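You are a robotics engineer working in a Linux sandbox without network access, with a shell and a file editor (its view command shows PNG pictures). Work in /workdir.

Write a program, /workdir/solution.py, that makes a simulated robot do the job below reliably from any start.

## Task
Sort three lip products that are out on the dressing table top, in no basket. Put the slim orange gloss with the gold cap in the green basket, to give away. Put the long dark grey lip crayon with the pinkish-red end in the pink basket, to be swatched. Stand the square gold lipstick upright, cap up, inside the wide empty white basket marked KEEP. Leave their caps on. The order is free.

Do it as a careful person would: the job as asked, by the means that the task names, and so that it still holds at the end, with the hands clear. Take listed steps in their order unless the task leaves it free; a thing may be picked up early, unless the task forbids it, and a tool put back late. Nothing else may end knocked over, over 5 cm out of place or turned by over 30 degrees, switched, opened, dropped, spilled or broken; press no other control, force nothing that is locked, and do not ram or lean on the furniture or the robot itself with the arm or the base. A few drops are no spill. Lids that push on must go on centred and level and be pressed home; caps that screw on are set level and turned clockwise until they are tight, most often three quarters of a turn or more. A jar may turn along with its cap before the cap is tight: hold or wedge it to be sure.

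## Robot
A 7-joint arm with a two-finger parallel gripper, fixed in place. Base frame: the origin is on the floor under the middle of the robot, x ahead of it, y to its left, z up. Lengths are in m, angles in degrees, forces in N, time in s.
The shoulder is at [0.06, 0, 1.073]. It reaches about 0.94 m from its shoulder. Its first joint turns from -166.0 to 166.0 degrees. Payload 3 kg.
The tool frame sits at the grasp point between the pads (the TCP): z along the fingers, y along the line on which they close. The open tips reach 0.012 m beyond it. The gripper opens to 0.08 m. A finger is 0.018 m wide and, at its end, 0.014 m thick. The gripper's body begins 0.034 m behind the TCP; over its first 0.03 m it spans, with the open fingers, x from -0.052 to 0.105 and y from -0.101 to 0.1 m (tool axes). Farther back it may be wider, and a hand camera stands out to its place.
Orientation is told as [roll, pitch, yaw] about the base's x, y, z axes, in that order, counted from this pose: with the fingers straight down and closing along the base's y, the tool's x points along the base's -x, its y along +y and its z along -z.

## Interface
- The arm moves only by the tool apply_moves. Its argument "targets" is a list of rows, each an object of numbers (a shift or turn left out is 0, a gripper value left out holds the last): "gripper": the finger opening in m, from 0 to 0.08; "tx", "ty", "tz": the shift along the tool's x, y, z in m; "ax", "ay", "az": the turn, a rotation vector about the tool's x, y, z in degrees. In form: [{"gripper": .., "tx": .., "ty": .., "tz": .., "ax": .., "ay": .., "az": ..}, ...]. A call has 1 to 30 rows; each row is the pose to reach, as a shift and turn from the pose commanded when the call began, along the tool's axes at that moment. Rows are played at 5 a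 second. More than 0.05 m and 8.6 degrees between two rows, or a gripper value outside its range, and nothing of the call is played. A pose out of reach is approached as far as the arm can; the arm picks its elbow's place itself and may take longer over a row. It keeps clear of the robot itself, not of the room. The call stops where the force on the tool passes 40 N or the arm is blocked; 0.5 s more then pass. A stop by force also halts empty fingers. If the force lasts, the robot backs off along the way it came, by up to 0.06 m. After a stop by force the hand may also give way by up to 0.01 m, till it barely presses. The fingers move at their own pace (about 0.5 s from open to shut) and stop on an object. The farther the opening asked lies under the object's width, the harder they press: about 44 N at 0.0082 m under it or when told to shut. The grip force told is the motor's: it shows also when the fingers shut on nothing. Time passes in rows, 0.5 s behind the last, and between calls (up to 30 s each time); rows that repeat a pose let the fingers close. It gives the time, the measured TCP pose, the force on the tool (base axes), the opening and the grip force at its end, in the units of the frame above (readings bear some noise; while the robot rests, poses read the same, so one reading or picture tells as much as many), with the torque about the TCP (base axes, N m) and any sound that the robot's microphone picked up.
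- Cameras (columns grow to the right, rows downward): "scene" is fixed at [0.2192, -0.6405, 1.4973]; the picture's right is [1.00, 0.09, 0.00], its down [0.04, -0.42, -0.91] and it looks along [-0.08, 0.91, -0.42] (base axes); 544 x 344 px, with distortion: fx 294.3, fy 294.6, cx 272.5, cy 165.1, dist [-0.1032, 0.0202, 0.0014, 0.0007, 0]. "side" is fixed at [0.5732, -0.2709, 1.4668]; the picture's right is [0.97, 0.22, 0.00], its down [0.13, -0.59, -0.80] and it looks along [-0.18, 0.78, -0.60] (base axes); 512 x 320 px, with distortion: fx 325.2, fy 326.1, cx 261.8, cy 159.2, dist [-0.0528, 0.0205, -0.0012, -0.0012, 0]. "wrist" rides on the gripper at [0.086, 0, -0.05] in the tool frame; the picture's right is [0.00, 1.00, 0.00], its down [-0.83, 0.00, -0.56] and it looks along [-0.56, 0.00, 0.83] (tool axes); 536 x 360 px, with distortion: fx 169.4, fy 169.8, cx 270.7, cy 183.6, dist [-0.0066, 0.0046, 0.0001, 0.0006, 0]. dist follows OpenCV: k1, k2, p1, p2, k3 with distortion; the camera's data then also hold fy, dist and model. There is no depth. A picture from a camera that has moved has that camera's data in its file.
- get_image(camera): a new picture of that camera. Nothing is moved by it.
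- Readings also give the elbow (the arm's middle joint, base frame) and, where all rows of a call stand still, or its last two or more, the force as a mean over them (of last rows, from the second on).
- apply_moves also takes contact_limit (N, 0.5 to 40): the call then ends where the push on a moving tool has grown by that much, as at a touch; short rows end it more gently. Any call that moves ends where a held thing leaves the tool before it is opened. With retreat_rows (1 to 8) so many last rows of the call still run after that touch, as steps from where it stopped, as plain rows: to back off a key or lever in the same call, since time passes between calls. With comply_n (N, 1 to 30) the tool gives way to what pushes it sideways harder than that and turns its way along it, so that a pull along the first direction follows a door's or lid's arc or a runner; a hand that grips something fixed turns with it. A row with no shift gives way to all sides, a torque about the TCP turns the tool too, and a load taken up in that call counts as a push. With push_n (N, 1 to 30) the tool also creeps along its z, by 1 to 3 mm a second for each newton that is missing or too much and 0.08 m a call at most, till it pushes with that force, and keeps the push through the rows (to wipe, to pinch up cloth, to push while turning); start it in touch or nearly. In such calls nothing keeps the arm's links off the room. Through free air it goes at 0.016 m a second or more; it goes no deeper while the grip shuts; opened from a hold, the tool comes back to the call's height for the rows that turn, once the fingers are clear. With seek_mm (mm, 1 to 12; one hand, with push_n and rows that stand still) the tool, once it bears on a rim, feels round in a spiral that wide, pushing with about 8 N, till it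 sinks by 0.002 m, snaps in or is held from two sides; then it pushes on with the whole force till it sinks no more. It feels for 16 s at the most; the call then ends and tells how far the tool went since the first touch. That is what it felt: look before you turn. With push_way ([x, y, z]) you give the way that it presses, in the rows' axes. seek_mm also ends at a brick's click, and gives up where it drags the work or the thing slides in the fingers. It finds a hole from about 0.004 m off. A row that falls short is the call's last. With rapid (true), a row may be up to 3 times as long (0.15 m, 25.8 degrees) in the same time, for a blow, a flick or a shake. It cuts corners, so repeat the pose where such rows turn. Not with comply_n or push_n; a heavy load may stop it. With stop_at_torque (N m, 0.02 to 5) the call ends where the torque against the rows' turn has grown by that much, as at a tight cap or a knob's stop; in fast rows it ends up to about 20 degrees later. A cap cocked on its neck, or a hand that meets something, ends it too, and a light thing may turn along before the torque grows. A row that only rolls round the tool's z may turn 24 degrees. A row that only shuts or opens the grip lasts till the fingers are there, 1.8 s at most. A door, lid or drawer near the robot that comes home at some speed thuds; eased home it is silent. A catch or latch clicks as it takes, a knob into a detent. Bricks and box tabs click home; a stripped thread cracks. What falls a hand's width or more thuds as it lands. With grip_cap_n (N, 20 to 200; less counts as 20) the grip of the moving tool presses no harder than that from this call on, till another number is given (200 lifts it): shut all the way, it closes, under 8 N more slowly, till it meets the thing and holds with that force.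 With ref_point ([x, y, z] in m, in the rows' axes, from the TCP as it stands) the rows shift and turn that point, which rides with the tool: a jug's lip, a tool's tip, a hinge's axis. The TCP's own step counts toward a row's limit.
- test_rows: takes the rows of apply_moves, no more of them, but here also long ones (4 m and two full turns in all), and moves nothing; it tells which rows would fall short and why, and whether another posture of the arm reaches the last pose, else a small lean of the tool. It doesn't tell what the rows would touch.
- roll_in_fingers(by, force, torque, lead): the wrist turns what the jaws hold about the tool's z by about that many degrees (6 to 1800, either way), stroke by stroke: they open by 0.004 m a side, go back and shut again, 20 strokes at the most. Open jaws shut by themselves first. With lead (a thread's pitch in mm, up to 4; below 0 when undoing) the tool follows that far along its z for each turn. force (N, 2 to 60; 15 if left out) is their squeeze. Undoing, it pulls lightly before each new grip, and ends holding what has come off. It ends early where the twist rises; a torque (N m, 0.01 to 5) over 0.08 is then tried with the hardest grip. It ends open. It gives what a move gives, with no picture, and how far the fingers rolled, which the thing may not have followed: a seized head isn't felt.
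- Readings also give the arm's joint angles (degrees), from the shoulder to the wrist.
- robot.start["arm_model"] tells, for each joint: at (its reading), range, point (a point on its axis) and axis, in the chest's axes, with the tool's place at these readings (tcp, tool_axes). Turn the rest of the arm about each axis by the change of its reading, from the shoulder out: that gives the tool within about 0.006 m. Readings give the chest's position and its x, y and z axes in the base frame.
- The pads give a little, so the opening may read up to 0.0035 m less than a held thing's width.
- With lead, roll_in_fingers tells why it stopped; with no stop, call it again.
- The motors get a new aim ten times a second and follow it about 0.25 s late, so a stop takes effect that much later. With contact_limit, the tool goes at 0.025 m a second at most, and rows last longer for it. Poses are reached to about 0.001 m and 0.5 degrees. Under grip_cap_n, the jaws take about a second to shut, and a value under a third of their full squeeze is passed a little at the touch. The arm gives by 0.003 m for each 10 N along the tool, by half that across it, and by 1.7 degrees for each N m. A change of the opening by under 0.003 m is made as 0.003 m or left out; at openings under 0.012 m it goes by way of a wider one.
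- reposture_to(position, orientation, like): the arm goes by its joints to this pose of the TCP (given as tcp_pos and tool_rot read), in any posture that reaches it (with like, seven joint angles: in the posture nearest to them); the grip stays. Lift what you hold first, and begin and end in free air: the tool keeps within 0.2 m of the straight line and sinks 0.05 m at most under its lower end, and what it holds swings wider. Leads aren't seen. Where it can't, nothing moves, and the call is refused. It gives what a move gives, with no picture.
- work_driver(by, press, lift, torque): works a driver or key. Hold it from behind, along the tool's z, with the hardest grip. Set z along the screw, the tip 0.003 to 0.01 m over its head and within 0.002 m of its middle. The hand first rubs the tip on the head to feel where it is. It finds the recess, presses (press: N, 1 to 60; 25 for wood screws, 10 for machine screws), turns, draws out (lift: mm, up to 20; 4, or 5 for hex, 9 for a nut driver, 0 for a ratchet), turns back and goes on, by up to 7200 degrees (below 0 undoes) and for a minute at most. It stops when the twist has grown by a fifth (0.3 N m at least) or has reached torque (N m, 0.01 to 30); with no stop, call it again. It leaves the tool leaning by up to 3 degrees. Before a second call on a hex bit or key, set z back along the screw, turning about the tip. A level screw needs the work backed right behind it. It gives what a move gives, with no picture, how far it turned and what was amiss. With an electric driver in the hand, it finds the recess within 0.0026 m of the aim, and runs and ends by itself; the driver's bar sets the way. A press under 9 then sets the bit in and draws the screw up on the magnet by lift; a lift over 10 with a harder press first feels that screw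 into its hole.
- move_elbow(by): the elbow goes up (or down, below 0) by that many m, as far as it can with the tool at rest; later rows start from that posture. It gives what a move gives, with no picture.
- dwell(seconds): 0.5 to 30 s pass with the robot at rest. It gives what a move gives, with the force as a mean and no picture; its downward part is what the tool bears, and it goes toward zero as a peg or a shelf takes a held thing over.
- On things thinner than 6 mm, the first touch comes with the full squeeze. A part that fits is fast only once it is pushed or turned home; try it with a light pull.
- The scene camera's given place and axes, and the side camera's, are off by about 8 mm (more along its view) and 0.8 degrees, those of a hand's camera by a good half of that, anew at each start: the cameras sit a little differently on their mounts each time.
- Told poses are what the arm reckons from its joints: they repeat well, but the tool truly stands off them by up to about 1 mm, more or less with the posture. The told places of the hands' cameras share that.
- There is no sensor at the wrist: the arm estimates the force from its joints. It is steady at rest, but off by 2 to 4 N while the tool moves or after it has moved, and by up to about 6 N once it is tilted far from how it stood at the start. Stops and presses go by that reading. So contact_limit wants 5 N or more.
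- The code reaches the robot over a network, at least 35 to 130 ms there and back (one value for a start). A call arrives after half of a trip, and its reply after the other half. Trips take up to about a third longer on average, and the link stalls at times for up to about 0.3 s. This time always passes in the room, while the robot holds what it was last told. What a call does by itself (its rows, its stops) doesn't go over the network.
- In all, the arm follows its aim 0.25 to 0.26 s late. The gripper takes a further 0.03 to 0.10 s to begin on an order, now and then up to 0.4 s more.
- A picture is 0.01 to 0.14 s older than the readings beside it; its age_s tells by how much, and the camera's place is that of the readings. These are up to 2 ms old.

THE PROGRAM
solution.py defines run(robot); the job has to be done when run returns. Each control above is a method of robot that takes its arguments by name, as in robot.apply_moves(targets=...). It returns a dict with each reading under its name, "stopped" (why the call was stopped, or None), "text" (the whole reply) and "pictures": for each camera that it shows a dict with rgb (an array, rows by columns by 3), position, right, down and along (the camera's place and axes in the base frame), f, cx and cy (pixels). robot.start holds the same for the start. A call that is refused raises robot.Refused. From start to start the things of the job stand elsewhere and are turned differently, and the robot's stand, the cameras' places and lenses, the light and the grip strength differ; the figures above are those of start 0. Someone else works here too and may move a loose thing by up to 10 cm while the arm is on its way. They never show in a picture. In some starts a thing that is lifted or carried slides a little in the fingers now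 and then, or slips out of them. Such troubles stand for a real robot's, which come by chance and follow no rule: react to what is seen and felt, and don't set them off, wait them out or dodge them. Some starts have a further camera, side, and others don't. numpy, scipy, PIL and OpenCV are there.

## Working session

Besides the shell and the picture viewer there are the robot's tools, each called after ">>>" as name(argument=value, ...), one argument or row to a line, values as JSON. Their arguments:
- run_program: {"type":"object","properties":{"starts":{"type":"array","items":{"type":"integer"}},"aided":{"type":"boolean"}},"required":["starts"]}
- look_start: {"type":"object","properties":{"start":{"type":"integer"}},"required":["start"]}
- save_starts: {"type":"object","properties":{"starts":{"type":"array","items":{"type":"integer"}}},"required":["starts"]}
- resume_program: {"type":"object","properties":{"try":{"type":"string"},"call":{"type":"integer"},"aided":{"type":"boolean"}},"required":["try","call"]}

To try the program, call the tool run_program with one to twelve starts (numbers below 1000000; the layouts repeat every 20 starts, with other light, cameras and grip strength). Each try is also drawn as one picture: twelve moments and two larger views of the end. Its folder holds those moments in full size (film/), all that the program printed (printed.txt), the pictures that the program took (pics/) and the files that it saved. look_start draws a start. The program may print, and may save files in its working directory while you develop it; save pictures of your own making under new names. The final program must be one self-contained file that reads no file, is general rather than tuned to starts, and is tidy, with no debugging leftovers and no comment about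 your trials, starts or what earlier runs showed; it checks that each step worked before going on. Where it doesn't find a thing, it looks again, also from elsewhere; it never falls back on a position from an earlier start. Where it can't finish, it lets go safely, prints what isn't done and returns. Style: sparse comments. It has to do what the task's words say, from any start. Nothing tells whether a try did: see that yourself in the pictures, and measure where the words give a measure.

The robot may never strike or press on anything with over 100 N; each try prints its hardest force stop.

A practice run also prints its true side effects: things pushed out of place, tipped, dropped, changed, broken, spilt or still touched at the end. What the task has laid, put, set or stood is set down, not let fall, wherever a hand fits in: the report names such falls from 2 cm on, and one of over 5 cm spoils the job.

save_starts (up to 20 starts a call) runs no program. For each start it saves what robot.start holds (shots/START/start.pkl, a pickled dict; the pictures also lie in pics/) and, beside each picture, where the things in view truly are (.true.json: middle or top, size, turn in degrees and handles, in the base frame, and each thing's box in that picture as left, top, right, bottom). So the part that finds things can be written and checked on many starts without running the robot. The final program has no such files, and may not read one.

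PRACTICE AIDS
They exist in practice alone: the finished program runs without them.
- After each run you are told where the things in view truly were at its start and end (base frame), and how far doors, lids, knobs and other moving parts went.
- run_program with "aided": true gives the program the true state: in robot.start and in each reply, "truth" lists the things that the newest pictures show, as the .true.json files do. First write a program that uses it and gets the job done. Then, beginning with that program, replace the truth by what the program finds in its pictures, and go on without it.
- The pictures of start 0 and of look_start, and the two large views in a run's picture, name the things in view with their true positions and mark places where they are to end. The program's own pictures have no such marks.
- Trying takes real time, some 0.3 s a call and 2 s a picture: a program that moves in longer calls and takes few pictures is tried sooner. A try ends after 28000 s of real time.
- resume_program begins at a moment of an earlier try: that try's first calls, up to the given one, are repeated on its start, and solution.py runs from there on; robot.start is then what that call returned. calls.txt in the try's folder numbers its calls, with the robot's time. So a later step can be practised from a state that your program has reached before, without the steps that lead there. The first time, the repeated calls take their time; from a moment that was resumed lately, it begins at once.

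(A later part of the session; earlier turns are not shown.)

```bash
cd /workdir && sed -n 1,420p solution.py
```

```text
"""Sorts three lip products into their baskets, guided by the wrist camera."""
from contextlib import suppress
from dataclasses import dataclass, replace
from functools import partial
from itertools import cycle, islice, product

import cv2
import numpy as np
from scipy import ndimage
from scipy.optimize import least_squares, minimize
from scipy.spatial import ConvexHull
from scipy.spatial.transform import Rotation

UP = np.array([0.0, 0.0, 1.0])
TOOL_DOWN = np.diag([-1.0, 1.0, -1.0])
USUAL_TABLE_HEIGHT = 0.75
RIM_HEIGHT, RIM_RADIUS, FLOOR, TAPER = 0.053, 0.003, 0.002, 0.008
RIM_HALF_SIZE = {"green": (0.1245, 0.0385), "pink": (0.1245, 0.0385), "white": (0.125, 0.085)}
TIP, PALM = 0.0125, -0.0338
SHOULDER, WRIST_REACH = np.array([0.06, 0.0, 1.073]), 0.716
GENTLE_FALL, MAX_FALL = 0.019, 0.04
TRAVEL_HEIGHT, GRIP_FORCE, TRIES = 0.11, 30, 9


@dataclass(frozen=True)
class Product:
    """A product's x axis points to its cap; its colour changes at `split`, and `clear` of its base has none."""
    name: str
    basket: str
    length: float
    radius: float
    split: float
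    colours: tuple
    upright: bool = False
    clear: float = 0.0


LIPSTICK = Product("square gold lipstick", "white", 0.086, 0.010, -0.012, ("gold", "gold"), True)
CRAYON = Product("dark grey lip crayon", "pink", 0.122, 0.007, -0.035, ("red", "dark"))
GLOSS = Product("orange gloss", "green", 0.0985, 0.0075, 0.02, ("orange", "tan"), clear=0.005)
PRODUCTS = (LIPSTICK, CRAYON, GLOSS)


def turn(axis, degrees):
    angles = np.asarray(degrees, float)[..., None] * np.eye(3)["xyz".index(axis)]
    return Rotation.from_rotvec(angles, degrees=True).as_matrix()


def pose(position, rotation=np.eye(3)):
    position, rotation = np.asarray(position, float), np.asarray(rotation, float)
    out = np.zeros(np.broadcast_shapes(position.shape[:-1], rotation.shape[:-2]) + (4, 4))
    out[..., :3, :3], out[..., :3, 3], out[..., 3, 3] = rotation, position, 1
    return out


def shifted(poses, shift):
    return pose(poses[..., :3, 3] + shift, poses[..., :3, :3])


def apply(poses, points):
    return points @ np.swapaxes(poses[..., :3, :3], -1, -2) + poses[..., None, :3, 3]


def heading(vector):
    return np.degrees(np.arctan2(vector[..., 1], vector[..., 0]))


def gap(a, b):
    """How far two poses are apart, in metres and degrees."""
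    angle = Rotation.from_matrix(a[:3, :3].T @ b[:3, :3]).magnitude()
    return np.linalg.norm(a[:3, 3] - b[:3, 3]), np.degrees(angle)


def corners(*sections):
    """Corners of a convex solid given by rectangles (x0, x1, y0, y1, z)."""
    return np.array([(x, y, s[4]) for s in sections for x in s[:2] for y in s[2:4]])


def hand_parts(opening):
    """Convex parts of the hand in the tool frame: two fingers, palm, plug, camera and wrist."""
    y = opening / 2
    finger = corners((-0.009, 0.009, y, y + 0.014, TIP), (-0.0105, 0.0105, y, y + 0.0263, -0.024),
                     (-0.0105, 0.0105, y, y + 0.0263, PALM))
    palm = corners((-0.0175, 0.0175, -0.097, 0.097, PALM), (-0.022, 0.022, -0.104, 0.104, -0.045),
                   (-0.032, 0.032, -0.104, 0.104, -0.095), (-0.032, 0.032, -0.104, 0.104, -0.126))
    plug = corners((-0.053, -0.02, -0.018, 0.018, -0.045), (-0.053, -0.02, -0.018, 0.018, -0.085))
    camera = corners((0.08, 0.106, -0.017, 0.017, -0.044), (0.03, 0.118, -0.017, 0.017, -0.09))
    wrist = corners((-0.05, 0.05, -0.05, 0.05, -0.126), (-0.11, 0.11, -0.06, 0.06, -0.16),
                    (-0.143, 0.143, -0.06, 0.06, -0.195), (-0.143, 0.143, -0.06, 0.06, -0.25))
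    return [finger, finger * [1, -1, 1], palm, plug, camera, wrist]


def outline(item, start=None, end=None, grow=0.0):
    """Corners of a product, or of a stretch of it, in its own frame."""
    angles = np.radians(np.arange(15, 360, 30))
    ring = np.c_[np.cos(angles), np.sin(angles)]
    flat = 0.75 * item.radius * item.upright
    ring = flat * np.sign(ring) + (item.radius + grow - flat) * ring / ring.max()
    ends = (-item.length / 2 - grow if start is None else start, item.length / 2 + grow if end is None else end)
    return np.c_[np.repeat(ends, len(ring)), np.tile(ring, (2, 1))]


def resting(item, level, tilt):
    """Pose of a product at the origin, on a surface at `level`, with its cap's end raised by `tilt`."""
    axes = turn("y", -tilt)
    return pose([0, 0, level + np.abs(axes[2]) @ [item.length / 2, 0, item.radius]], axes)


def stands(place):
    return place[2, 0] > 0.97


def rim_points(colour, spacing, inset=0.0):
    """Points along a basket's rim, in the basket's frame, with their outward normals."""
    half = RIM_HALF_SIZE[colour]
    points, normals = [], []
    for axis, sign in product((0, 1), (-1, 1)):
        span = half[1 - axis] - inset
        for along in np.linspace(-span, span, int(2 * span / spacing) + 2):
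            normal = sign * np.eye(3)[axis]
            points.append(normal * half[axis] + along * np.eye(3)[1 - axis] + RIM_HEIGHT * UP)
            normals.append(normal)
    return np.array(points), np.array(normals)


def inside(colour, basket, points, margin=0.0):
    local = (points - basket[:3, 3]) @ basket[:3, :3]
    return (np.abs(local[..., :2]) < np.array(RIM_HALF_SIZE[colour]) - margin).all(-1)


# ---------------------------------------------------------------- seeing

COLOUR_TESTS = {
    "red": lambda light, r, b: (r - 0.38, b + 0.15),
    "dark": lambda light, r, b: (0.3 * (-0.85 - light), 0.2 - r, b + 0.16),
    "orange": lambda light, r, b: (r - 0.25, -0.11 - b, b + 0.55),
    "warm": lambda light, r, b: (r - b - 0.13,),
    "tan": lambda light, r, b: (0.29 - r, 1.5 * (-0.12 - b), b + 0.46, 0.3 * (light + 1.1)),
    "gold": lambda light, r, b: (-0.21 - b, 0.42 - r, -0.9 * b - r - 0.06),
    "green": lambda light, r, b: (3 * (-(r + b) / 2 - 0.028), b + 0.2, 0.03 - r),
    "pink": lambda light, r, b: (2 * (r - 0.075), 0.35 - r, 2 * (b + 0.07), 0.3 * (light + 0.8)),
    "pale": lambda light, r, b: (0.3 * (light + 0.85), 0.27 - r, b + 0.16),
    "bare": lambda light, r, b: (0.3 * (light + 0.45), 2 * (0.07 - abs(r)), 2 * (0.07 - abs(b))),
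}


def sample(image, pixels, outside=0.0):
    """Bilinear values of a one-channel image at (x, y) pixels."""
    return ndimage.map_coordinates(image, [pixels[..., 1], pixels[..., 0]], order=1, cval=outside)


class View:
    """One wrist picture, with the tool's pose and the finger opening at which it was taken."""

    def __init__(self, picture, tool, opening):
        self.tool, self.opening = tool, opening
        self.log = np.log(cv2.GaussianBlur(picture["rgb"].astype("f4"), (0, 0), 0.6) + 4)
        self.focal = np.array([picture["f"], picture.get("fy", picture["f"])])
        self.centre = np.array([picture["cx"], picture["cy"]]) - 0.5
        self.dist = np.array(picture.get("dist", np.zeros(5)), float)
        axes = Rotation.from_matrix(np.c_[picture["right"], picture["down"], picture["along"]])
        self.camera = self.told = pose(picture["position"], axes.as_matrix())
        self.maps = {}

    def correct(self, mount):
        self.camera = self.told @ pose(mount[:3], Rotation.from_rotvec(mount[3:]).as_matrix())

    def develop(self, mount, cast, baskets):
        """Masks the hand and expresses the colours relative to the table top."""
        self.correct(mount)
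        self.baskets = baskets
        self.seen = np.ones(self.log.shape[:2], "f4")
        for part in hand_parts(self.opening)[:3]:
            self.hide(apply(self.tool, part[part[:, 2] > -0.05]), 2)
        light = self.log.mean(2)
        self.colour = (light - np.percentile(light[self.seen > 0], 75),
                       self.log[..., 0] - self.log[..., 1] - cast[0], self.log[..., 2] - self.log[..., 1] - cast[1])
        return self

    def hide(self, points, border):
        hull = cv2.convexHull(self.project(points).round().astype("i4"))
        cv2.fillConvexPoly(self.seen, hull, 0)
        cv2.polylines(self.seen, [hull], True, 0, 2 * border)
        self.maps.clear()

    def walled(self, points):
        """The share of the points that the walls of known baskets hide."""
        sight, shares = self.camera[:3, 3] - points, np.linspace(0, 1, 5)[:, None, None]
        hidden = np.zeros(len(points), bool)
        for colour, basket in self.baskets.items():
            to_rim = np.maximum(basket[2, 3] + RIM_HEIGHT - points[:, 2:], 0) / sight[:, 2:]
            outer, inner = (inside(colour, basket, points + shares * to_rim * sight, TAPER * (1 - shares) + side * shares)
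                            for side in (-RIM_RADIUS, RIM_RADIUS))
            hidden |= outer.any(0) & ~inner.all(0)
        return hidden.mean()

    def project(self, points):
        local = (points - self.camera[:3, 3]) @ self.camera[:3, :3]
        flat = np.clip(local[..., :2] / np.maximum(local[..., 2:], 1e-3), -2.5, 2.5)
        k1, k2, p1, p2, k3 = self.dist
        square = (flat ** 2).sum(-1, keepdims=True)
        gain = 1 + square * (k1 + square * (k2 + square * k3)) + 2 * (flat @ [p2, p1])[..., None]
        return (flat * gain + square * [p2, p1]) * self.focal + self.centre

    def point_at(self, pixel, height):
        """Where the ray through a pixel meets a level plane."""
        flat = cv2.undistortPoints(((pixel - self.centre) / self.focal).reshape(1, 1, 2), np.eye(3), self.dist)
        ray = self.camera[:3, :3] @ np.append(flat, 1)
        return self.camera[:3, 3] + ray * (height - self.camera[2, 3]) / min(ray[2], -1e-3)

    def shade(self, name):
        """From 1 where a pixel has that colour to -1 where it has not; 0 where the hand or a glint hides it."""
        if name == "any":
            return self.seen
        if name not in self.maps:
            margin = np.min(COLOUR_TESTS[name](*self.colour), 0)
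            glint = (self.log.max(2) > np.log(254)) & (name == "gold")
            self.maps[name] = np.clip(margin / 0.07, glint - 1, 1) * self.seen
        return self.maps[name]

    def integrate(self, names, points):
        """The area of a convex solid's silhouette, followed by the sums of shades over it."""
        hull = cv2.convexHull(self.project(points).astype("f4"))[:, 0].astype(float)
        (x0, y0), (x1, y1) = hull.T, np.roll(hull, 1, 0).T
        step = np.ptp(y0) / 48
        rows = y0.min() + step * (np.arange(48) + 0.5)
        share = (rows[:, None] - y0) / np.where(y1 == y0, 1e-9, y1 - y0)
        cross, hit = x0 + share * (x1 - x0), (share >= 0) & (share <= 1)
        span = np.array([np.where(hit, cross, x0.max()).min(1), np.where(hit, cross, x0.min()).max(1)])
        pixels = np.stack([np.clip(span + 0.5, 0, self.seen.shape[1]), np.tile(rows, (2, 1))], -1)
        sums = [np.diff(span, axis=0).sum()]
        for name in names:
            if ("sum", name) not in self.maps:
                self.maps["sum", name] = np.pad(np.cumsum(self.shade(name), 1), ((0, 0), (1, 0)))
            sums.append(np.diff(sample(self.maps["sum", name], pixels), axis=0).sum())
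        return np.array(sums) * step


def calibrate(views):
    """The camera's offset on its mount, from the dark finger pads, and the table's colour cast."""
    light = [view.log.mean(2) for view in views]
    steady = np.exp(np.max([image - np.percentile(image, 75) for image in light], 0))
    steady = cv2.GaussianBlur(steady, (0, 0), 0.7)
    y = views[0].opening / 2 + 0.0047
    pads = np.array([[0.0, -y, 0.003], [0.0, y, 0.003]])
    found = []
    for x, y in views[0].project(apply(views[0].tool, pads)).astype(int):
        window = np.zeros(steady.shape, bool)
        window[max(y - 50, 0):y + 50, max(x - 50, 0):x + 50] = True
        dark, bright = np.percentile(steady[window], [3, 60])
        blobs = ndimage.label(ndimage.binary_opening(window & (steady < 0.62 * dark + 0.38 * bright), iterations=3))[0]
        blob = blobs == 1 + np.argmax(np.bincount(blobs.ravel(), minlength=2)[1:])
        found.append(ndimage.center_of_mass(ndimage.binary_fill_holes(blob))[::-1])
    spread = np.array([0.004, 0.004, 0.009, 0.007, 0.007, 0.007])

    def misfit(mount):
        for view in views:
            view.correct(mount)
        error = np.mean([view.project(apply(view.tool, pads)) for view in views], 0) - found
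        return np.append(error / 0.5, mount / spread)

    mount = least_squares(misfit, np.zeros(6), x_scale=spread).x
    tints = []
    for view, image in zip(views, light):
        table = (image > np.percentile(image, 60)) & (view.develop(mount, (0, 0), {}).seen > 0)
        tints.append(np.c_[view.colour[1][table], view.colour[2][table]])
    return mount, np.median(np.vstack(tints), 0)


def climb(score, start, steps, tolerance=0.02):
    """Local maximum of a score, as (value, parameters)."""
    start, steps = np.asarray(start, float), np.asarray(steps, float)
    simplex = np.vstack([np.zeros(len(steps)), np.eye(len(steps))])
    best = minimize(lambda x: -score(start + x * steps), simplex[0], method="Nelder-Mead",
                    options={"initial_simplex": simplex, "xatol": tolerance, "fatol": np.inf, "maxfev": 400})
    return -best.fun, start + best.x * steps


def evidence(item, place, views, grow=0.0):
    """Per view, in pixels: the product's silhouette, its unhidden part, and the votes for its colours."""
    end = item.length / 2 + grow
    base, cap = (apply(place, outline(item, *stretch, grow - item.clear / 4))
                 for stretch in ((item.clear - end, item.split), (item.split, end)))
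    sums = []
    for view in views:
        cap_nearer = place[:3, 0] @ (view.camera[:3, 3] - place[:3, 3]) > item.split
        near, far = item.colours[::-1] if cap_nearer else item.colours
        sums.append(view.integrate(("any", far), np.vstack([base, cap])))
        if near != far:
            _, gained, lost = view.integrate((near, far), cap if cap_nearer else base)
            sums[-1][2] += gained - lost
    return np.array(sums).T


def likeness(item, place, views):
    """How well the pictures show the product's colours where it would be: -1 to 1."""
    area, seen, votes = evidence(item, place, views)
    surface = apply(place, np.vstack(np.linspace(*np.split(outline(item), 2), 8)))
    walled = seen * [view.walled(surface) for view in views]
    seen, votes = seen - walled, np.minimum(votes + walled, seen - walled)
    weights = (seen > 0.25 * area) / np.maximum(area, 1)
    return votes @ weights / max(seen @ weights, 0.6)


def fit_product(item, placed, start, steps, views, spread=np.inf):
    """Best parameters of the pose `placed(parameters)`; `spread` ties them to the start.

    Blur makes a coloured patch look thinner than its thing, so the thickness is fitted along.
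    """
    start = np.asarray(start, float)
    area, seen, _ = evidence(item, placed(start), views)
    trust = np.sqrt(np.abs(seen))
    weights = trust / np.maximum(area, 1) / max(trust.sum(), 1)

    def score(t):
        votes = evidence(item, placed(t[:-1]), views, t[-1])[2]
        return votes @ weights - np.sum(((t[:-1] - start) / spread) ** 2) - (t[-1] / 0.01) ** 2

    best = np.append(start, 0)
    for scale in (1, 0.4):
        best = climb(score, best, scale * np.append(steps, 0.0005), 0.05)[1]
    return best[:-1]


def openness(item, place, views):
    """How much of the product's surroundings is pale, like the table or an empty basket: -1 to 1."""
    rings = sum(view.integrate(("any", "pale"), apply(place, outline(item, grow=0.02)))
                - view.integrate(("any", "pale"), apply(place, outline(item, grow=0.004))) for view in views)
    return rings[2] / max(rings[1], 1.0)


def runs_on(item, place, views):
    """How much the base's colour goes on past the product's end, as it does on a lookalike: -1 to 1."""
    beyond = apply(place, outline(item, -item.length / 2 - 0.02, -item.length / 2 - 0.008, -0.002))
    _, seen, votes = sum(view.integrate(("any", item.colours[0]), beyond) for view in views)
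    return votes / max(seen, 1.0)


def vacant(point, views):
    """Whether the pictures show free table top around a point."""
    patch = point + corners((-0.007, 0.007, -0.007, 0.007, 0))
    _, seen, votes = sum(view.integrate(("any", "pale"), patch) for view in views)
    return votes > 0.3 * seen > 0


def seam(item, place, view):
    """How clearly a thin line crosses a square product where its cap would begin."""
    toward = apply(np.linalg.inv(place), view.camera[None, :3, 3])[0]
    face = 1 + np.argmax(np.abs(toward[1:]))
    points = np.full((7, 25, 3), np.sign(toward[face]) * item.radius)
    points[..., 0], points[..., 3 - face] = np.meshgrid(item.split + np.linspace(-0.006, 0.006, 25), np.linspace(-0.005, 0.005, 7))
    profile = sample(view.colour[0], view.project(apply(place, points))).mean(0)
    return np.abs(profile[4:-4] - (profile[:-8] + profile[8:]) / 2).max()


def search(item, views, stances, near, within, loose=False):
    """The product's best match and pose, from stances that may shift and turn, and if `loose` also rise and tilt."""
    def placed(stance, t):
        x, y, yaw, rise, tilt = (*t, 0, 0)[:5]
        return pose([x, y, rise], turn("z", yaw)) @ stance @ pose([0, 0, 0], turn("y", tilt))

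    patch = np.array([[0 if item.upright else (item.split - item.length / 2) / 2, 0, 0]])
    seeds = []
    for view in views:
        count, _, stats, centres = cv2.connectedComponentsWithStats((view.shade(item.colours[0]) > 0).astype("u1"))
        for blob, stance in product(np.argsort(-stats[1:count, 4])[:12] + 1, stances):
            anchor = apply(stance, patch)[0]
            point = view.point_at(centres[blob], anchor[2])
            if stats[blob, 4] >= 8 and np.hypot(*(point - near)[:2]) < within:
                tries = [(*(point - turn("z", yaw) @ anchor)[:2], yaw) for yaw in range(0, 90 if stands(stance) else 360, 12)]
                tries.sort(key=lambda t: -likeness(item, placed(stance, t), [view]))
                match, start = max((likeness(item, placed(stance, t), views), t) for t in tries[:6])
                seeds.append((match + openness(item, placed(stance, start), [view]), stance, start))
    results = [(0, None)]
    for _, stance, start in sorted(seeds, key=lambda seed: -seed[0])[:4]:
        steps = (0.003, 0.003, 25 if stands(stance) else 5) + (0.003, 8) * loose
        place = placed(stance, fit_product(item, partial(placed, stance), start + (0, 0) * loose, steps, views))
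        match, room = likeness(item, place, views), openness(item, place, views)
        if min(match, room) > 0.1 and match + room > 0.8 and (loose or item.upright or runs_on(item, place, views) < 0.2):
            results.append((match + 0.3 * room, place))
    score, place = max(results, key=lambda result: result[0])
    if score and item.upright and not stands(place):
        ways = place, place @ pose([0, 0, 0], turn("z", 180))
        place = max(ways, key=lambda way: sum(seam(item, way, view) for view in views))
    return score, place


def find_product(item, views, level, near=SHOULDER, within=1.0):
    """The product's pose, or None; where it fits poorly on the table, it may lean on a rim or lie across one."""
    score, place = search(item, views, [resting(item, level, tilt) for tilt in (0, 90)[:1 + item.upright]], near, within)
    if score < 0.7:
        stances = [resting(item, level, 40), resting(item, level, -40), resting(item, level + RIM_HEIGHT, 0)]
        other_score, other = search(item, views, stances, near, within, loose=True)
        if other_score > score + 0.15 and any(inside(*basket, other[:3, 3], -0.05) for basket in views[0].baskets.items()):
            return other
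    return place


def squared(held):
    """A product's pose in the tool frame once the pads have centred it and turned it square to them."""
    return pose(held[:3, 3] * [1, 0, 1], turn("y", np.degrees(np.arctan2(-held[2, 0], held[0, 0]))))


def fit_held(item, held, view):
    """The held product's pose in the tool frame, changed only if the picture shows that it has slid or swung."""
    def placed(t):
        return shifted(view.tool @ pose([t[2], 0, 0.007], turn("y", t[1])) @ shifted(held, [0, 0, -0.007]), -t[0] * UP)

    def votes(t):
        return evidence(item, placed(t), [view])[2, 0]

    if item.clear:  # At a grazing angle, glass washes out the colour behind it.
        item = replace(item, colours=("warm", item.colours[1]))
    start = max(product(np.arange(0, 0.036 if item.upright else 0.009, 0.004), range(-90, 91, 10), [0]), key=votes)
    best = fit_product(item, placed, start, (0.003, 5, 0.002), [view], np.array([0.05, 200, 0.02]))
    before, after = (likeness(item, placed(t), [view]) for t in (np.zeros(3), best))
    moved = (best[0] > 0.01 or abs(best[1]) > 15) and votes(best) > 1.08 * votes(np.zeros(3))
    return np.linalg.inv(view.tool) @ placed(best) if moved and after > max(before + 0.05, 0.5) else held
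```

```bash
cd /workdir && sed -n 420,760p solution.py
```

```text
def rim_likeness(colour, basket, views):
    """Per rim point and view: how well it shows a bright tube with a darker inside, and if it is seen."""
    points, normals = rim_points(colour, 0.006, 0.012)
    points, normals = apply(basket, points), normals @ basket[:3, :3].T
    scores, seen = [], []
    for view in views:
        sight = points - view.camera[:3, 3]
        across = np.cross(np.cross(UP, normals), sight)
        across /= np.linalg.norm(across, axis=1, keepdims=True) * np.sign((across * normals).sum(1, keepdims=True) + 1e-9)
        blur = np.maximum(0.0015, 0.9 * np.linalg.norm(sight, axis=1) / view.focal[0])[:, None]
        offsets = (-RIM_RADIUS - blur, np.minimum(blur - RIM_RADIUS, 0), np.maximum(RIM_RADIUS - blur, 0), RIM_RADIUS + blur)
        pixels = view.project(np.array([points + offset * across for offset in offsets]))
        light, r, b = (sample(channel, pixels) for channel in view.colour)
        tint = {"green": -(r + b) / 2, "pink": r / 2, "white": 0 * r}[colour]
        inner = np.tanh((light[1] - light[0]) / 0.15)
        outer = np.tanh((np.abs(light[2] - light[3]) + 4 * (tint[2] - tint[3])) / 0.25)
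        seen.append(sample(view.seen, pixels).min(0))
        scores.append((inner + outer) / 2 * seen[-1])
    return np.array(scores), np.array(seen)


def fit_basket(colour, basket, views, step, free_height=False):
    """Refines a basket's pose; returns it with its likeness."""
    def moved(t):
        return basket @ pose([t[0], t[1], t[3] if free_height else 0], turn("z", t[2]))

    def score(t):
        scores, seen = rim_likeness(colour, moved(t), views)
        return scores.sum() / max(seen.sum(), 30) - 20 * t[0] ** 2

    steps = np.array([step, step, 500 * step, step][:3 + free_height])
    match, best = climb(score, 0 * steps, steps)
    match, best = climb(score, best, steps / 3)
    return moved(best), match


def tinted(colour, basket, views):
    """How much of a basket's floor and rim has that basket's colour: -1 to 1."""
    points = rim_points(colour, 0.02)[0]
    points = apply(basket, np.vstack([points, points * [0.85, 0.5, 0.05]]))
    shade = "bare" if colour == "white" else colour
    pixels = [view.project(points) for view in views]
    return (sum(sample(view.shade(shade), at).sum() for view, at in zip(views, pixels))
            / max(sum(sample(view.seen, at).sum() for view, at in zip(views, pixels)), 10))


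def find_basket(colour, views, level, near=None, free_height=False):
    """The basket's pose, from its rim's outline in a top-down projection of the pictures, or None."""
    cell = 0.003
    middle, reach = (np.array([0.35, 0.5]), 0.75) if near is None else (near[:2], 0.3)
    ticks = np.arange(-round(reach / cell), round(reach / cell) + 1) * cell
    plane = np.dstack([*(np.meshgrid(ticks, ticks) + middle[:, None, None]), np.full((len(ticks),) * 2, level + RIM_HEIGHT)])
    layers, weight = 0, 0
    for view in views:
        pixels = view.project(plane).astype("f4")
        light, seen, tint = (cv2.remap(image, pixels, None, cv2.INTER_LINEAR)
                             for image in (view.colour[0], view.seen, view.shade("bare" if colour == "white" else colour)))
        seen = cv2.erode(seen, np.ones((5, 5)))
        light = cv2.GaussianBlur(light, (0, 0), 0.7)
        ridges = []
        for angle in np.radians(np.arange(0, 180, 15)):
            ahead, behind = (ndimage.shift(light, sign * np.array([np.cos(angle), -np.sin(angle)]), order=1) for sign in (2, -2))
            ridges.append(np.tanh((light - np.minimum(ahead, behind)) / 0.12) * (light > np.maximum(ahead, behind) - 0.1))
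        ridges = np.array(ridges) - np.roll(ridges, 6, 0) * 0.7
        layers, weight = layers + np.array([*ridges, tint]) * seen, weight + seen
    layers = [cv2.GaussianBlur(layer, (0, 0), 0.8) for layer in (layers / np.maximum(weight, 1)).astype("f4")]
    long, wide = (round(half / cell) for half in RIM_HALF_SIZE[colour])
    seeds, size = [], len(ticks)
    for yaw in range(0, 180, 3):
        warp = cv2.getRotationMatrix2D((size // 2, size // 2), yaw, 1)
        sides, ends, tint = (cv2.warpAffine(layers[k], warp, (size, size)) for k in (round(yaw / 15) % 12, round(yaw / 15 + 6) % 12, 12))
        sides, ends = cv2.blur(sides, (2 * long - 5, 1)), cv2.blur(ends, (1, 2 * wide - 5))
        score = (np.roll(sides, wide, 0) + np.roll(sides, -wide, 0) + np.roll(ends, long, 1) + np.roll(ends, -long, 1)) / 4
        score += np.minimum(cv2.blur(tint, (2 * long + 1, 2 * wide + 1)), 0.1 if colour == "white" else 1)
        row, column = np.unravel_index(score.argmax(), score.shape)
        offset = turn("z", yaw)[:2, :2] @ ticks[[column, row]]
        seeds.append((score.max(), pose([*(middle + offset), level], turn("z", yaw))))
    seeds.sort(key=lambda seed: -seed[0])
    basket, match = max((fit_basket(colour, seed, views, 0.003, free_height) for _, seed in seeds[:3]), key=lambda fit: fit[1])
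    tint = tinted(colour, basket, views)
    return basket if match > 0.25 and tint > 0 else None


# ---------------------------------------------------------------- planning

def hand(yaw, pitch=0.0, roll=0.0):
    """Tool axes: fingers down, pitched about their closing line, rolled about the level line across it."""
    return turn("z", yaw) @ turn("x", roll) @ TOOL_DOWN @ turn("y", pitch)


def way_down(tools):
    """The steepest way down that keeps the plane between the fingers in its place."""
    way = tools[..., :3, 1] * tools[..., 2:3, 1] - UP
    return way / np.linalg.norm(way, axis=-1, keepdims=True)


def lowest(tools, points):
    return apply(tools, points)[..., 2].min(-1)


def twist(tools):
    """The hand's turn about the vertical, counted from the direction in which the arm points."""
    return (heading(tools[..., :3, 1]) - heading(tools[..., :3, 3] - SHOULDER) + 45) % 360 - 135


def strain(tools, spare=0.0):
    """A cost that grows toward the limits of the arm's reach and of its wrist, and is infinite past them."""
    fingers = tools[..., :3, 2]
    out = tools[..., :3, 3] - 0.207 * fingers - SHOULDER
    stretch = np.hypot((out * fingers).sum(-1), np.linalg.norm(np.cross(out, fingers), axis=-1) - 0.088)
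    turned = np.abs(twist(tools) - 45)
    cost = (np.maximum(stretch - 0.675, 0) / 0.025) ** 2 + (turned / 130) ** 2 + 3 * np.abs(1 + fingers[..., 2]) ** 0.75
    return np.where((stretch < WRIST_REACH - spare) & (turned < 150 - 1000 * spare), cost, np.inf)


def change(tools, now):
    """A small cost that keeps a plan from being swapped for one that is barely better."""
    likeness = (tools[..., :3, :3] * now[:3, :3]).sum((-1, -2))
    return 0.3 * (likeness < 2.98) + np.minimum(np.linalg.norm(tools[..., :2, 3] - now[:2, 3], axis=-1) / 0.1, 0.3)


def route(start, goal):
    """Evenly spaced poses up to the goal, turning the way that the wrist allows."""
    swing = heading(goal[:3, 3] - SHOULDER) - heading(start[:3, 3] - SHOULDER) + twist(goal) - twist(start)
    lean = Rotation.from_matrix(start[:3, :3].T @ turn("z", -swing) @ goal[:3, :3]).as_rotvec()
    count = 1 + int(max(gap(start, goal)[0] / 0.03, (abs(swing) + np.degrees(np.linalg.norm(lean))) / 7))
    shares = np.arange(1, count + 1)[:, None] / count
    axes = turn("z", swing * shares[:, 0]) @ start[:3, :3] @ Rotation.from_rotvec(shares * lean).as_matrix()
    return pose(start[:3, 3] + shares * (goal[:3, 3] - start[:3, 3]), axes)


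def free_travel(tools, opening, obstacles, margin):
    """How far past each pose the hand gets on its way down before it nears a sphere (x, y, z, radius)."""
    extent = 0.14 + 0.6 * np.maximum(np.hypot(*tools[:, :2, 2].T) - 0.5, 0)
    nearby = (np.linalg.norm(obstacles[:, None, :2] - tools[:, :2, 3], axis=-1) < extent).any(1)
    local = apply(np.linalg.inv(tools), obstacles[nearby, :3]).astype("f4")
    way = np.einsum("nji,nj->ni", tools[:, :3, :3], way_down(tools))
    travel = np.full(len(tools), np.inf)
    for part in hand_parts(opening):
        enter, leave = np.full(local.shape[:2], -np.inf), np.full(local.shape[:2], np.inf)
        for plane in np.unique(ConvexHull(part).equations.round(6), axis=0):
            rate = (way @ plane[:3])[:, None] + 1e-9
            times = (local @ plane[:3] + plane[3] - obstacles[nearby, 3] - margin) / rate
            np.maximum(enter, times, out=enter, where=rate > 0)
            np.minimum(leave, times, out=leave, where=rate < 0)
        travel = np.minimum(travel, enter.min(1, where=enter < leave, initial=np.inf))
    return travel


@dataclass
class Move:
    """A pose at which the fingers take or release a product, and their opening on the way."""
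    cost: float
    tool: np.ndarray
    opening: float


def grasps(item, place, level, obstacles, now):
    """The best grasp for each way that the product can sit in the hand, cheapest first."""
    if stands(place):
        offsets, yaws = [item.length / 2 - 0.025], heading(place[:3, 2]) + np.arange(0, 360, 90)
    else:
        offsets, yaws = np.linspace(-1, 1, 5) * (item.length / 2 - 0.014), heading(place[:3, 0]) + np.array([0, 180])
    pitches = (-50, -45, -38, -28, -18, -9, 0, 9, 18, 28, 38, 45, 50)
    rolls = (0,) if item.upright else (-11, -8, -4, 0, 4, 8, 11)
    offset, yaw, pitch, roll = np.array(list(product(offsets, yaws, pitches, rolls))).T
    anchors = pose(place[:3, 3] + offset[:, None] * place[:3, 0], hand(yaw, pitch, roll))
    ways = way_down(anchors)
    obstacles = np.vstack([obstacles, spheres(item, place, 0.001)])
    best = {}
    for play, margin, extra in ((0.022, 0.008, 0), (0.022, 0.002, 1.5), (0.009, 0.002, 3)):
        opening = 2 * item.radius + play + 0.01 * item.upright
        parts = hand_parts(opening)
        to_table = (lowest(anchors, np.vstack(parts[:2])) - level) / -ways[:, 2]
        depth = np.minimum(np.minimum(to_table, 0), free_travel(anchors, opening, obstacles, margin))
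        tools = shifted(anchors, np.maximum(depth, -1)[:, None] * ways)
        bite = depth + TIP * np.cos(np.radians(pitch)) + 0.0045 * np.abs(np.sin(np.radians(pitch)))
        costs = extra + strain(tools) + change(tools, now) + np.abs(roll) / 8 + (np.maximum(0.0075 - bite, 0) / 0.0016) ** 2
        costs += 0 if stands(place) else (offset / 0.011) ** 2
        fit = (bite > (-0.003 if item.upright else 0.0015)) & (lowest(tools, np.vstack(parts[2:])) > level + 0.006) & np.isfinite(costs)
        for k in np.flatnonzero(fit):
            key = offset[k], yaw[k], pitch[k]
            if key not in best or costs[k] < best[key].cost:
                best[key] = Move(costs[k], tools[k], opening)
    return sorted(best.values(), key=lambda move: move.cost)


def upright_pitch(held):
    return np.degrees(np.arctan2(held[0, 0], -held[2, 0]))


def fall_cost(fall):
    return np.where(fall < MAX_FALL, fall / 0.002 + np.maximum(fall - GENTLE_FALL, 0) / 0.0004, np.inf)


def release(item, held, basket, obstacles, now, limit=np.inf, spare=0.0):
    """The gentlest way to set a product, posed as `held` in the tool frame, on its basket's floor; or None."""
    floor = np.array(RIM_HALF_SIZE[item.basket]) - TAPER
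    if item.upright:
        pitch, rest, opening = upright_pitch(held), item.length / 2, 0.05
        grid = product(np.linspace(-0.08, 0.08, 7), np.linspace(-0.04, 0.04, 5), range(0, 360, 15), [0], [0])
    else:
        pitch, rest, opening = upright_pitch(held) % 180 - 90, item.radius, 0.018
        spots = np.linspace(-1, 1, 7) * (floor[0] - item.length / 2 - 0.014)
        grid = product(spots, [0], (0, 180), (-42, -30, *range(-21, 22, 3), 30, 42), (-13, -11, -9, -7, -4, 0, 4, 7, 9, 11, 13))
    x, y, yaw, slope, roll = np.array(list(grid)).T
    tools = pose([0, 0, 0], hand(yaw, pitch + slope, roll))
    middle, ways = (tools @ held)[:, :3, 3], way_down(tools)
    z = FLOOR - lowest(tools @ held, outline(item))
    y = y - item.upright * middle[:, 1] + (z - RIM_HEIGHT) * ways[:, 1] / ways[:, 2]
    tools = shifted(tools, np.c_[x - middle[:, 0], y, z])
    within = (np.abs(apply(tools @ held, outline(item))[..., :2]) < floor - 0.008).all((1, 2))
    within &= lowest(tools, np.vstack(hand_parts(opening)[2:])) > FLOOR + 0.005 + spare
    fall = z + middle[:, 2] - FLOOR - rest
    costs = strain(basket @ tools, spare) + change(basket @ tools, now) + np.abs(roll) / 5 + (x / 0.1) ** 2 + item.upright * (y / 0.07) ** 2
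    usable = np.flatnonzero(within & (costs + fall_cost(fall) < limit))
    if not len(usable):
        return None
    tools = basket @ tools[usable]
    lift = np.maximum(-free_travel(tools, opening, obstacles, 0.005 + spare if item.upright else 0.0015), 0)
    costs = np.where(item.upright & (lift > 0.001), np.inf, costs[usable] + fall_cost(fall[usable] + lift) + lift / 0.006)
    k = costs.argmin()
    return Move(costs[k], shifted(tools[k], -lift[k] * way_down(tools[k])), opening) if costs[k] < limit else None


def plan(item, place, basket, level, obstacles, now):
    """The grasp that, together with the release that it allows, costs least; or None."""
    best, limit = None, np.inf
    for grasp in grasps(item, place, level, obstacles, now):
        if grasp.cost >= limit:
            break
        move = release(item, np.linalg.inv(grasp.tool) @ place, basket, obstacles, now, limit - grasp.cost, 0.004)
        if move is not None:
            best, limit = grasp, grasp.cost + move.cost
    return best


def push(item, place, level, obstacles, passable):
    """First and last pose of the shut hand that slides a lying product lengthwise to where it can be grasped; or None."""
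    along = turn("z", heading(place[:3, 0]))
    side, yaw, pitch = np.array(list(product(np.linspace(-0.012, 0.012, 9), (-90, 90), range(-39, 40, 13)))).T
    axes, parts = along @ hand(yaw, pitch), hand_parts(0)
    tools = pose(place[:3, 3] + side[:, None] * along[:, 1] - TIP * axes[:, :, 2], axes)
    tools = shifted(tools, (level + 0.002 - lowest(tools, np.vstack(parts[:2])))[:, None] * UP)
    best, limit = None, np.inf
    for way in (along[:, 0], -along[:, 0]):
        starts = shifted(tools, -(item.length / 2 + 0.028) * way)
        costs = np.where(lowest(starts, np.vstack(parts[2:])) > level + 0.006, strain(starts) + (side / 0.005) ** 2, np.inf)
        for stroke in np.arange(0, 0.17, 0.015):
            ends, goal = shifted(starts, stroke * way), shifted(place, (stroke - 0.01) * way)
            costs[(free_travel(ends, 0, obstacles, 0.001) < 0) | np.isinf(strain(ends))] = np.inf
            if stroke < 0.025:
                continue
            if not passable(goal[:3, 3] + item.length / 2 * way):
                break
            k = costs.argmin()
            cost = costs[k] + stroke / 0.015 + min((move.cost for move in grasps(item, goal, level, obstacles, ends[k])), default=np.inf)
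            if cost < limit:
                best, limit = (starts[k], ends[k]), cost
    return best


def set_down(item, held, spot, yaw, standing):
    """The tool pose that puts a held product on a spot of the table, standing or else as low as it can lie."""
    tools = pose([0, 0, 0], hand(yaw, [upright_pitch(held)] if standing else np.arange(-45, 46)))
    heights = -np.minimum(lowest(tools @ held, outline(item)), lowest(tools, np.vstack(hand_parts(0)[2:])) - 0.008)
    middles = (tools @ held)[:, :3, 3]
    k = np.argmin(heights + middles[:, 2])
    return shifted(tools[k], spot + [-middles[k, 0], -middles[k, 1], heights[k]])


def spheres(item, place, margin):
    along = np.linspace(-1, 1, 10)[:, None] * (item.length / 2 - item.radius)
    return np.c_[place[:3, 3] + along * place[:3, 0], np.full(10, item.radius + margin)]


# ---------------------------------------------------------------- acting

# Viewpoints as (bearing, distance from the shoulder, height over the table, twist, pitch).
SWEEPS = (((88, 0.66, 0.27, 0, 10), (72, 0.64, 0.24, -45, 5), (60, 0.62, 0.29, 45, 25),
           (46, 0.66, 0.27, -15, -10), (33, 0.62, 0.24, 50, 10), (18, 0.66, 0.27, 0, 15)),
          ((100, 0.6, 0.27, 20, 0), (80, 0.55, 0.24, 30, 15), (58, 0.68, 0.27, -20, -10),
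           (42, 0.55, 0.24, -35, 15), (25, 0.6, 0.27, 25, -5), (5, 0.6, 0.27, -20, 10)))


class Setback(Exception):
    """A step did not work; the message says how."""


class Arm:
    """The robot's motion calls, with poses in the base frame."""

    def __init__(self, robot):
        self.robot = robot
        self.note(robot.start)

    def note(self, reply):
        axes = Rotation.from_euler("xyz", reply["tool_rot"], degrees=True).as_matrix()
        self.tool, self.width = pose(reply["tcp_pos"], axes @ TOOL_DOWN), reply["gripper_width"]
        return reply["stopped"]

    def follow(self, poses, **options):
        """Returns why the motion was stopped, or None."""
        for first in range(0, len(poses), 24):
            local = np.linalg.inv(self.tool) @ poses[first:first + 24]
            values = np.c_[local[:, :3, 3], Rotation.from_matrix(local[:, :3, :3]).as_rotvec(degrees=True)]
            rows = [dict(zip(("tx", "ty", "tz", "ax", "ay", "az"), row)) for row in values.tolist()]
            try:
                stopped = self.note(self.robot.apply_moves(targets=rows, **options))
            except self.robot.Refused:
                stopped = "a move was refused"
            if stopped:
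                return stopped
        return None

    def go(self, goal, **options):
        stopped = self.follow(route(self.tool, goal), **options)
        distance, angle = gap(self.tool, goal)
        if stopped or distance > 0.012 or angle > 4:
            raise Setback(stopped or "the arm did not reach its pose")

    def lower(self, goal, beyond):
        """Feels its way down to the goal and up to `beyond` it; returns how far past it that ended.

        The force reading is rough, so a touch counts only when it comes twice at the same depth.
        """
        way = way_down(goal)
        depths = np.r_[np.arange(-0.016, -0.005, 0.002), np.arange(beyond, -0.005, -0.0008)[::-1]]
        touch, width = -np.inf, self.width
        for _ in range(8):
            depth = (self.tool[:3, 3] - goal[:3, 3]) @ way
            if depth < -0.022:
                stopped = self.follow(route(self.tool, shifted(goal, -0.018 * way)), contact_limit=8)
            else:
                stopped = self.follow(shifted(goal, depths[depths > depth][:, None] * way), contact_limit=5)
            before, depth = depth, (self.tool[:3, 3] - goal[:3, 3]) @ way
            if (depth < touch + 0.0015 if stopped else before >= -0.022) or self.width < width - 0.005:
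                break
            touch = depth if stopped else touch
        return depth
```

```bash
cd /workdir && sed -n 760,1070p solution.py
```

```text
        return depth

    def grip(self, opening):
        self.note(self.robot.apply_moves(targets=[{"gripper": float(opening)}], grip_cap_n=GRIP_FORCE))

    def picture(self):
        self.note(self.robot.dwell(seconds=0.5))
        return View(self.robot.get_image(camera="wrist")["pictures"]["wrist"], self.tool, self.width)


class Sorter:
    def __init__(self, robot):
        self.arm = Arm(robot)
        self.level, self.calibration, self.sweeps = USUAL_TABLE_HEIGHT, None, cycle(SWEEPS)
        self.baskets, self.places, self.homes, self.done = {}, {}, {}, set()
        self.item = self.held = self.origin = None

    def obstacles(self, item):
        rims = np.vstack([apply(basket, rim_points(colour, 0.008)[0]) for colour, basket in self.baskets.items()])
        others = [spheres(other, place, 0.003 + 0.005 * stands(place)) for other, place in self.places.items() if other is not item]
        return np.vstack([np.c_[rims, np.full(len(rims), RIM_RADIUS)], *others])

    def above(self, tools):
        """The poses backed off until the hand passes over the baskets, and so does its load if it slides or swings."""
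        load = apply(self.held, outline(self.item)) if self.item else np.zeros((1, 3))
        lack = np.maximum(TRAVEL_HEIGHT - lowest(tools, np.vstack([load, *hand_parts(self.arm.width)])),
                          RIM_HEIGHT + 0.012 + np.linalg.norm(load, axis=1).max() - tools[..., 2, 3])
        way = way_down(tools)
        return shifted(tools, (np.maximum(self.level + lack, 0) / way[..., 2])[..., None] * way)

    def rise(self):
        goal = self.above(self.arm.tool)
        if gap(goal, self.arm.tool)[0] > 0.006:
            self.arm.go(goal)

    def travel(self, goal):
        """Goes to the pose, or as low over it as is free of the things on the table."""
        self.rise()
        goal = self.above(goal)
        stopped = self.arm.follow(self.above(route(self.arm.tool, goal)))
        if stopped or gap(self.arm.tool, goal)[0] > 0.015:
            raise Setback(stopped or "the arm did not reach its pose")

    def viewpoint(self, bearing, distance, height, twisted, pitch):
        spot = SHOULDER + distance * turn("z", bearing)[:, 0]
        return pose([*spot[:2], self.level + height], hand(bearing + twisted, pitch))

    def hover(self, place, twisted):
        out = place[:3, 3] - SHOULDER
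        self.travel(self.viewpoint(heading(out), min(np.hypot(*out[:2]), 0.74), 0.16, twisted, 0))

    def look(self):
        """A view, with the held product masked; if that seems to have shifted, a view from another side decides."""
        view = self.arm.picture().develop(*self.calibration, self.baskets)
        if self.item:
            if fit_held(self.item, self.held, view) is not self.held:
                self.hover(view.tool, twist(view.tool) + (40 if twist(view.tool) < 45 else -40))
                self.held = fit_held(self.item, self.held, self.arm.picture().develop(*self.calibration, self.baskets))
                self.travel(view.tool)
            view.hide(apply(view.tool @ self.held, outline(self.item)), 3)
        return view

    def inspect(self, place):
        """Two close views of a place, from different sides."""
        views = []
        for twisted in (-30, 45)[::1 if twist(self.arm.tool) < 8 else -1]:
            self.hover(place, twisted)
            views.append(self.look())
        return views

    def sweep(self, viewpoints):
        self.rise()
        self.arm.grip(0.08)
        views = []
        for viewpoint in viewpoints[::1 if heading(self.arm.tool[:3, 3]) > 45 else -1]:
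            self.travel(self.viewpoint(*viewpoint))
            views.append(self.arm.picture())
        self.calibration = self.calibration or calibrate(views)
        return [view.develop(*self.calibration, self.baskets) for view in views]

    def survey(self):
        """Finds the table's height, and the baskets and products that are not yet known."""
        for viewpoints in islice(self.sweeps, len(SWEEPS)):
            first = self.calibration is None
            views = self.sweep(viewpoints)
            for colour in [colour for colour in RIM_HALF_SIZE if colour not in self.baskets]:
                basket = find_basket(colour, views, self.level, free_height=first)
                if basket is not None:
                    self.baskets[colour] = basket
            if first and self.baskets:
                self.set_level(np.mean([basket[2, 3] for basket in self.baskets.values()]))
            for item in [item for item in PRODUCTS if item not in self.places]:
                place = find_product(item, views, self.level)
                if place is not None:
                    self.places[item] = place
                    self.homes.setdefault(item, place[:2, 3].copy())
            if len(self.baskets) == len(RIM_HALF_SIZE) and len(self.places) == len(PRODUCTS):
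                return

    def set_level(self, level):
        for place in self.places.values():
            place[2, 3] += level - self.level
        for basket in self.baskets.values():
            basket[2, 3] = level
        self.level = level

    def relocate(self, item):
        """Looks for a product around where it was last, and returns the views; forgets its place if it is gone."""
        near = self.places.pop(item)
        self.rise()
        self.arm.grip(0.08)
        views = self.inspect(near)
        place = find_product(item, views, self.level, near[:3, 3], 0.22)
        if place is None:
            raise Setback("it is not where it was")
        self.places[item] = place
        return views

    def confirm_basket(self, colour, views, steady):
        """Updates a basket's pose from close views; returns False if it had to look elsewhere for that.

        `steady` collects what a second look found unmoved, so that a poor view raises no new doubt about it.
        """
        basket, match = fit_basket(colour, self.baskets[colour], views, 0.002)
        if match > 0.3 and gap(basket, self.baskets[colour])[0] < 0.015:
            self.baskets[colour] = basket
            return True
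        if colour in steady:
            return True
        basket = find_basket(colour, self.inspect(basket), self.level, basket[:3, 3])
        if basket is None:
            raise Setback(f"the {colour} basket is not where it was")
        if gap(basket, self.baskets[colour])[0] < 0.015:
            steady.add(colour)
        self.baskets[colour] = basket
        return False

    def choose_grasp(self, item):
        """A grasp that suits the delivery; for a fallen lipstick that has none, one to shift it with."""
        place, obstacles = self.places[item], self.obstacles(item)
        grasp = plan(item, place, self.baskets[item.basket], self.level, obstacles, self.arm.tool)
        if grasp is None and item.upright and not stands(place):
            grasp = next(iter(grasps(item, place, self.level, obstacles, self.arm.tool)), None)
        return grasp

    def nudge(self, item):
        """Slides a hemmed-in product over free table top until there is room for the hand."""
        def passable(point):
            return vacant(point, views) and not any(inside(*basket, point, 0.004) for basket in self.baskets.items())

        views = self.relocate(item)
        place = self.places[item]
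        stroke = None if stands(place) else push(item, place, self.level, self.obstacles(item), passable)
        if stroke is None:
            raise Setback("there is no room for the hand")
        self.arm.grip(0)
        self.travel(stroke[0])
        if self.arm.lower(stroke[0], 0) < -0.004:
            raise Setback("the hand met something on its way down")
        self.arm.follow(route(*stroke), contact_limit=8)
        self.places[item] = shifted(place, self.arm.tool[:3, 3] - stroke[0][:3, 3])
        self.relocate(item)

    def aim(self, item):
        """Hovers over the product until a picture confirms the planned grasp."""
        looked, steady = False, set()
        for tries in range(7):
            place, grasp = self.places[item], self.choose_grasp(item)
            if grasp is None:
                self.nudge(item)
                looked = False
                continue
            distance, angle = gap(self.above(grasp.tool), self.arm.tool)
            if abs(self.arm.width - grasp.opening) > 0.003:
                self.arm.grip(grasp.opening)
            if looked and distance < 0.012 + 0.004 * tries and angle < 12 + 3 * tries:
                return grasp
            self.travel(grasp.tool)
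            view = self.look()
            seen = search(item, [view], [shifted(place, -place[:3, 3] * [1, 1, 0])], place[:3, 3], 0.1)[1]
            looked = seen is not None and gap(seen, place)[0] < 0.012
            if looked:
                self.places[item] = seen
            elif item in steady:
                looked = True
            else:
                self.relocate(item)
                if gap(self.places[item], place)[0] < 0.012:
                    steady.add(item)
            for colour, basket in list(self.baskets.items()):
                if looked and colour != "white" and inside(colour, basket, place[:3, 3], -0.1):
                    looked = self.confirm_basket(colour, [view], steady)
        raise Setback("its place stays uncertain")

    def take(self, item):
        grasp = self.aim(item)
        self.arm.go(self.above(grasp.tool))
        past = self.arm.lower(grasp.tool, 0 if stands(self.places[item]) else 0.006)
        if past < -0.006:
            raise Setback("the hand met something on its way down")
        tips = lowest(self.arm.tool, np.vstack(hand_parts(grasp.opening)[:2]))
        if grasp.cost < 3 and not item.upright and past < 0.005 and abs(tips - self.level) < 0.007:
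            self.set_level(tips)
        self.arm.grip(0)
        if not self.holds(item):
            self.arm.grip(grasp.opening)
            raise Setback("the fingers did not close squarely on it")
        self.item, self.origin = item, (self.places.pop(item), heading(self.arm.tool[:3, 1]) - 90)
        self.held = squared(np.linalg.inv(self.arm.tool) @ self.origin[0])

    def holds(self, item):
        return -0.005 < self.arm.width - 2 * item.radius < 0.0015

    def deliver(self, item):
        """Carries the held product over its basket, checks both, and sets it down."""
        looked, steady = False, set()
        for tries in range(7):
            move = release(item, self.held, self.baskets[item.basket], self.obstacles(item), self.arm.tool)
            if move is None:
                raise Setback("as it is held, it can't be set down in its basket")
            distance, angle = gap(self.above(move.tool), self.arm.tool)
            if looked and distance < 0.012 + 0.004 * tries and angle < 8 + 3 * tries:
                break
            self.travel(move.tool)
            looked = self.confirm_basket(item.basket, [self.look()], steady)
        else:
            raise Setback("its basket's place stays uncertain")
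        self.arm.go(self.above(move.tool))
        past = self.arm.lower(move.tool, 0.012 if item.upright else 0)
        if not self.holds(item):
            raise Setback("it slipped out")
        if past < (-0.038 if item.upright else -0.008):
            raise Setback("the hand met something on its way down")
        self.let_go(0.05 if item.upright else self.arm.width + 0.0038)

    def let_go(self, opening):
        self.places[self.item] = self.arm.tool @ self.held
        self.item = None
        self.arm.grip(opening)
        self.rise()

    def put_back(self):
        """Lowers the held product onto the table; a fallen lipstick is laid where the hand can stand it up."""
        item, (place, yaw) = self.item, self.origin
        standing = stands(place) and abs(upright_pitch(self.held)) < 45
        tool = set_down(item, self.held, np.append(place[:2, 3], self.level), yaw, standing)
        if item.upright and not standing:
            obstacles = self.obstacles(item)

            def cost(tool):
                grasp = plan(item, tool @ self.held, self.baskets[item.basket], self.level, obstacles, tool)
                blocked = grasp is None or free_travel(tool[None], 0.04, obstacles, 0.004)[0] < 0
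                return strain(tool) + (1000 if blocked else grasp.cost)

            spot = np.append(self.homes[item], self.level)
            tool = min((set_down(item, self.held, spot, yaw, False) for yaw in range(0, 360, 20)), key=cost)
        with suppress(Setback):
            self.travel(tool)
        if self.holds(item):
            self.arm.lower(shifted(self.arm.tool, (tool[2, 3] - self.arm.tool[2, 3]) * UP), 0.008)

    def is_sorted(self, item):
        if item not in self.places or item.basket not in self.baskets:
            return False
        place = self.places[item]
        settled = stands(place) if item.upright else place[2, 3] < self.level + 0.025
        return settled and inside(item.basket, self.baskets[item.basket], place[:3, 3])

    def sort(self, item):
        if item not in self.places or item.basket not in self.baskets:
            self.survey()
        if item not in self.places or item.basket not in self.baskets:
            raise Setback("it or its basket is nowhere to be seen")
        if not self.is_sorted(item):
            self.take(item)
            self.deliver(item)
        self.confirm_basket(item.basket, self.relocate(item), set())
        if not self.is_sorted(item):
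            raise Setback("it did not end up as it should")
        self.done.add(item)

    def recover(self, item):
        """Leaves the hand empty and clear, and forgets what the setback has put in doubt."""
        self.done.clear()
        if self.item is None:
            self.baskets.clear()
            self.places.pop(item, None)
            self.rise()
            return
        if self.holds(item):
            self.put_back()
        self.let_go(self.arm.width + 0.012)
        self.relocate(item)


def run(robot):
    sorter, setbacks = Sorter(robot), {item: [] for item in PRODUCTS}
    while pending := [item for item in PRODUCTS if item not in sorter.done and len(setbacks[item]) < TRIES]:
        item = min(pending, key=lambda item: (sorter.is_sorted(item), len(setbacks[item]) // 3))
        try:
            sorter.sort(item)
        except Setback as setback:
            setbacks[item].append(setback)
            print(f"The {item.name}: {setback}.")
            with suppress(Setback):
                sorter.recover(item)
    with suppress(Setback):
        sorter.travel(sorter.viewpoint(45, 0.5, 0.3, 0, 0))
    for item in PRODUCTS:
        if item not in sorter.done:
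            print(f"Not done: the {item.name} is not in the {item.basket} basket as asked ({setbacks[item][-1]}).")
```

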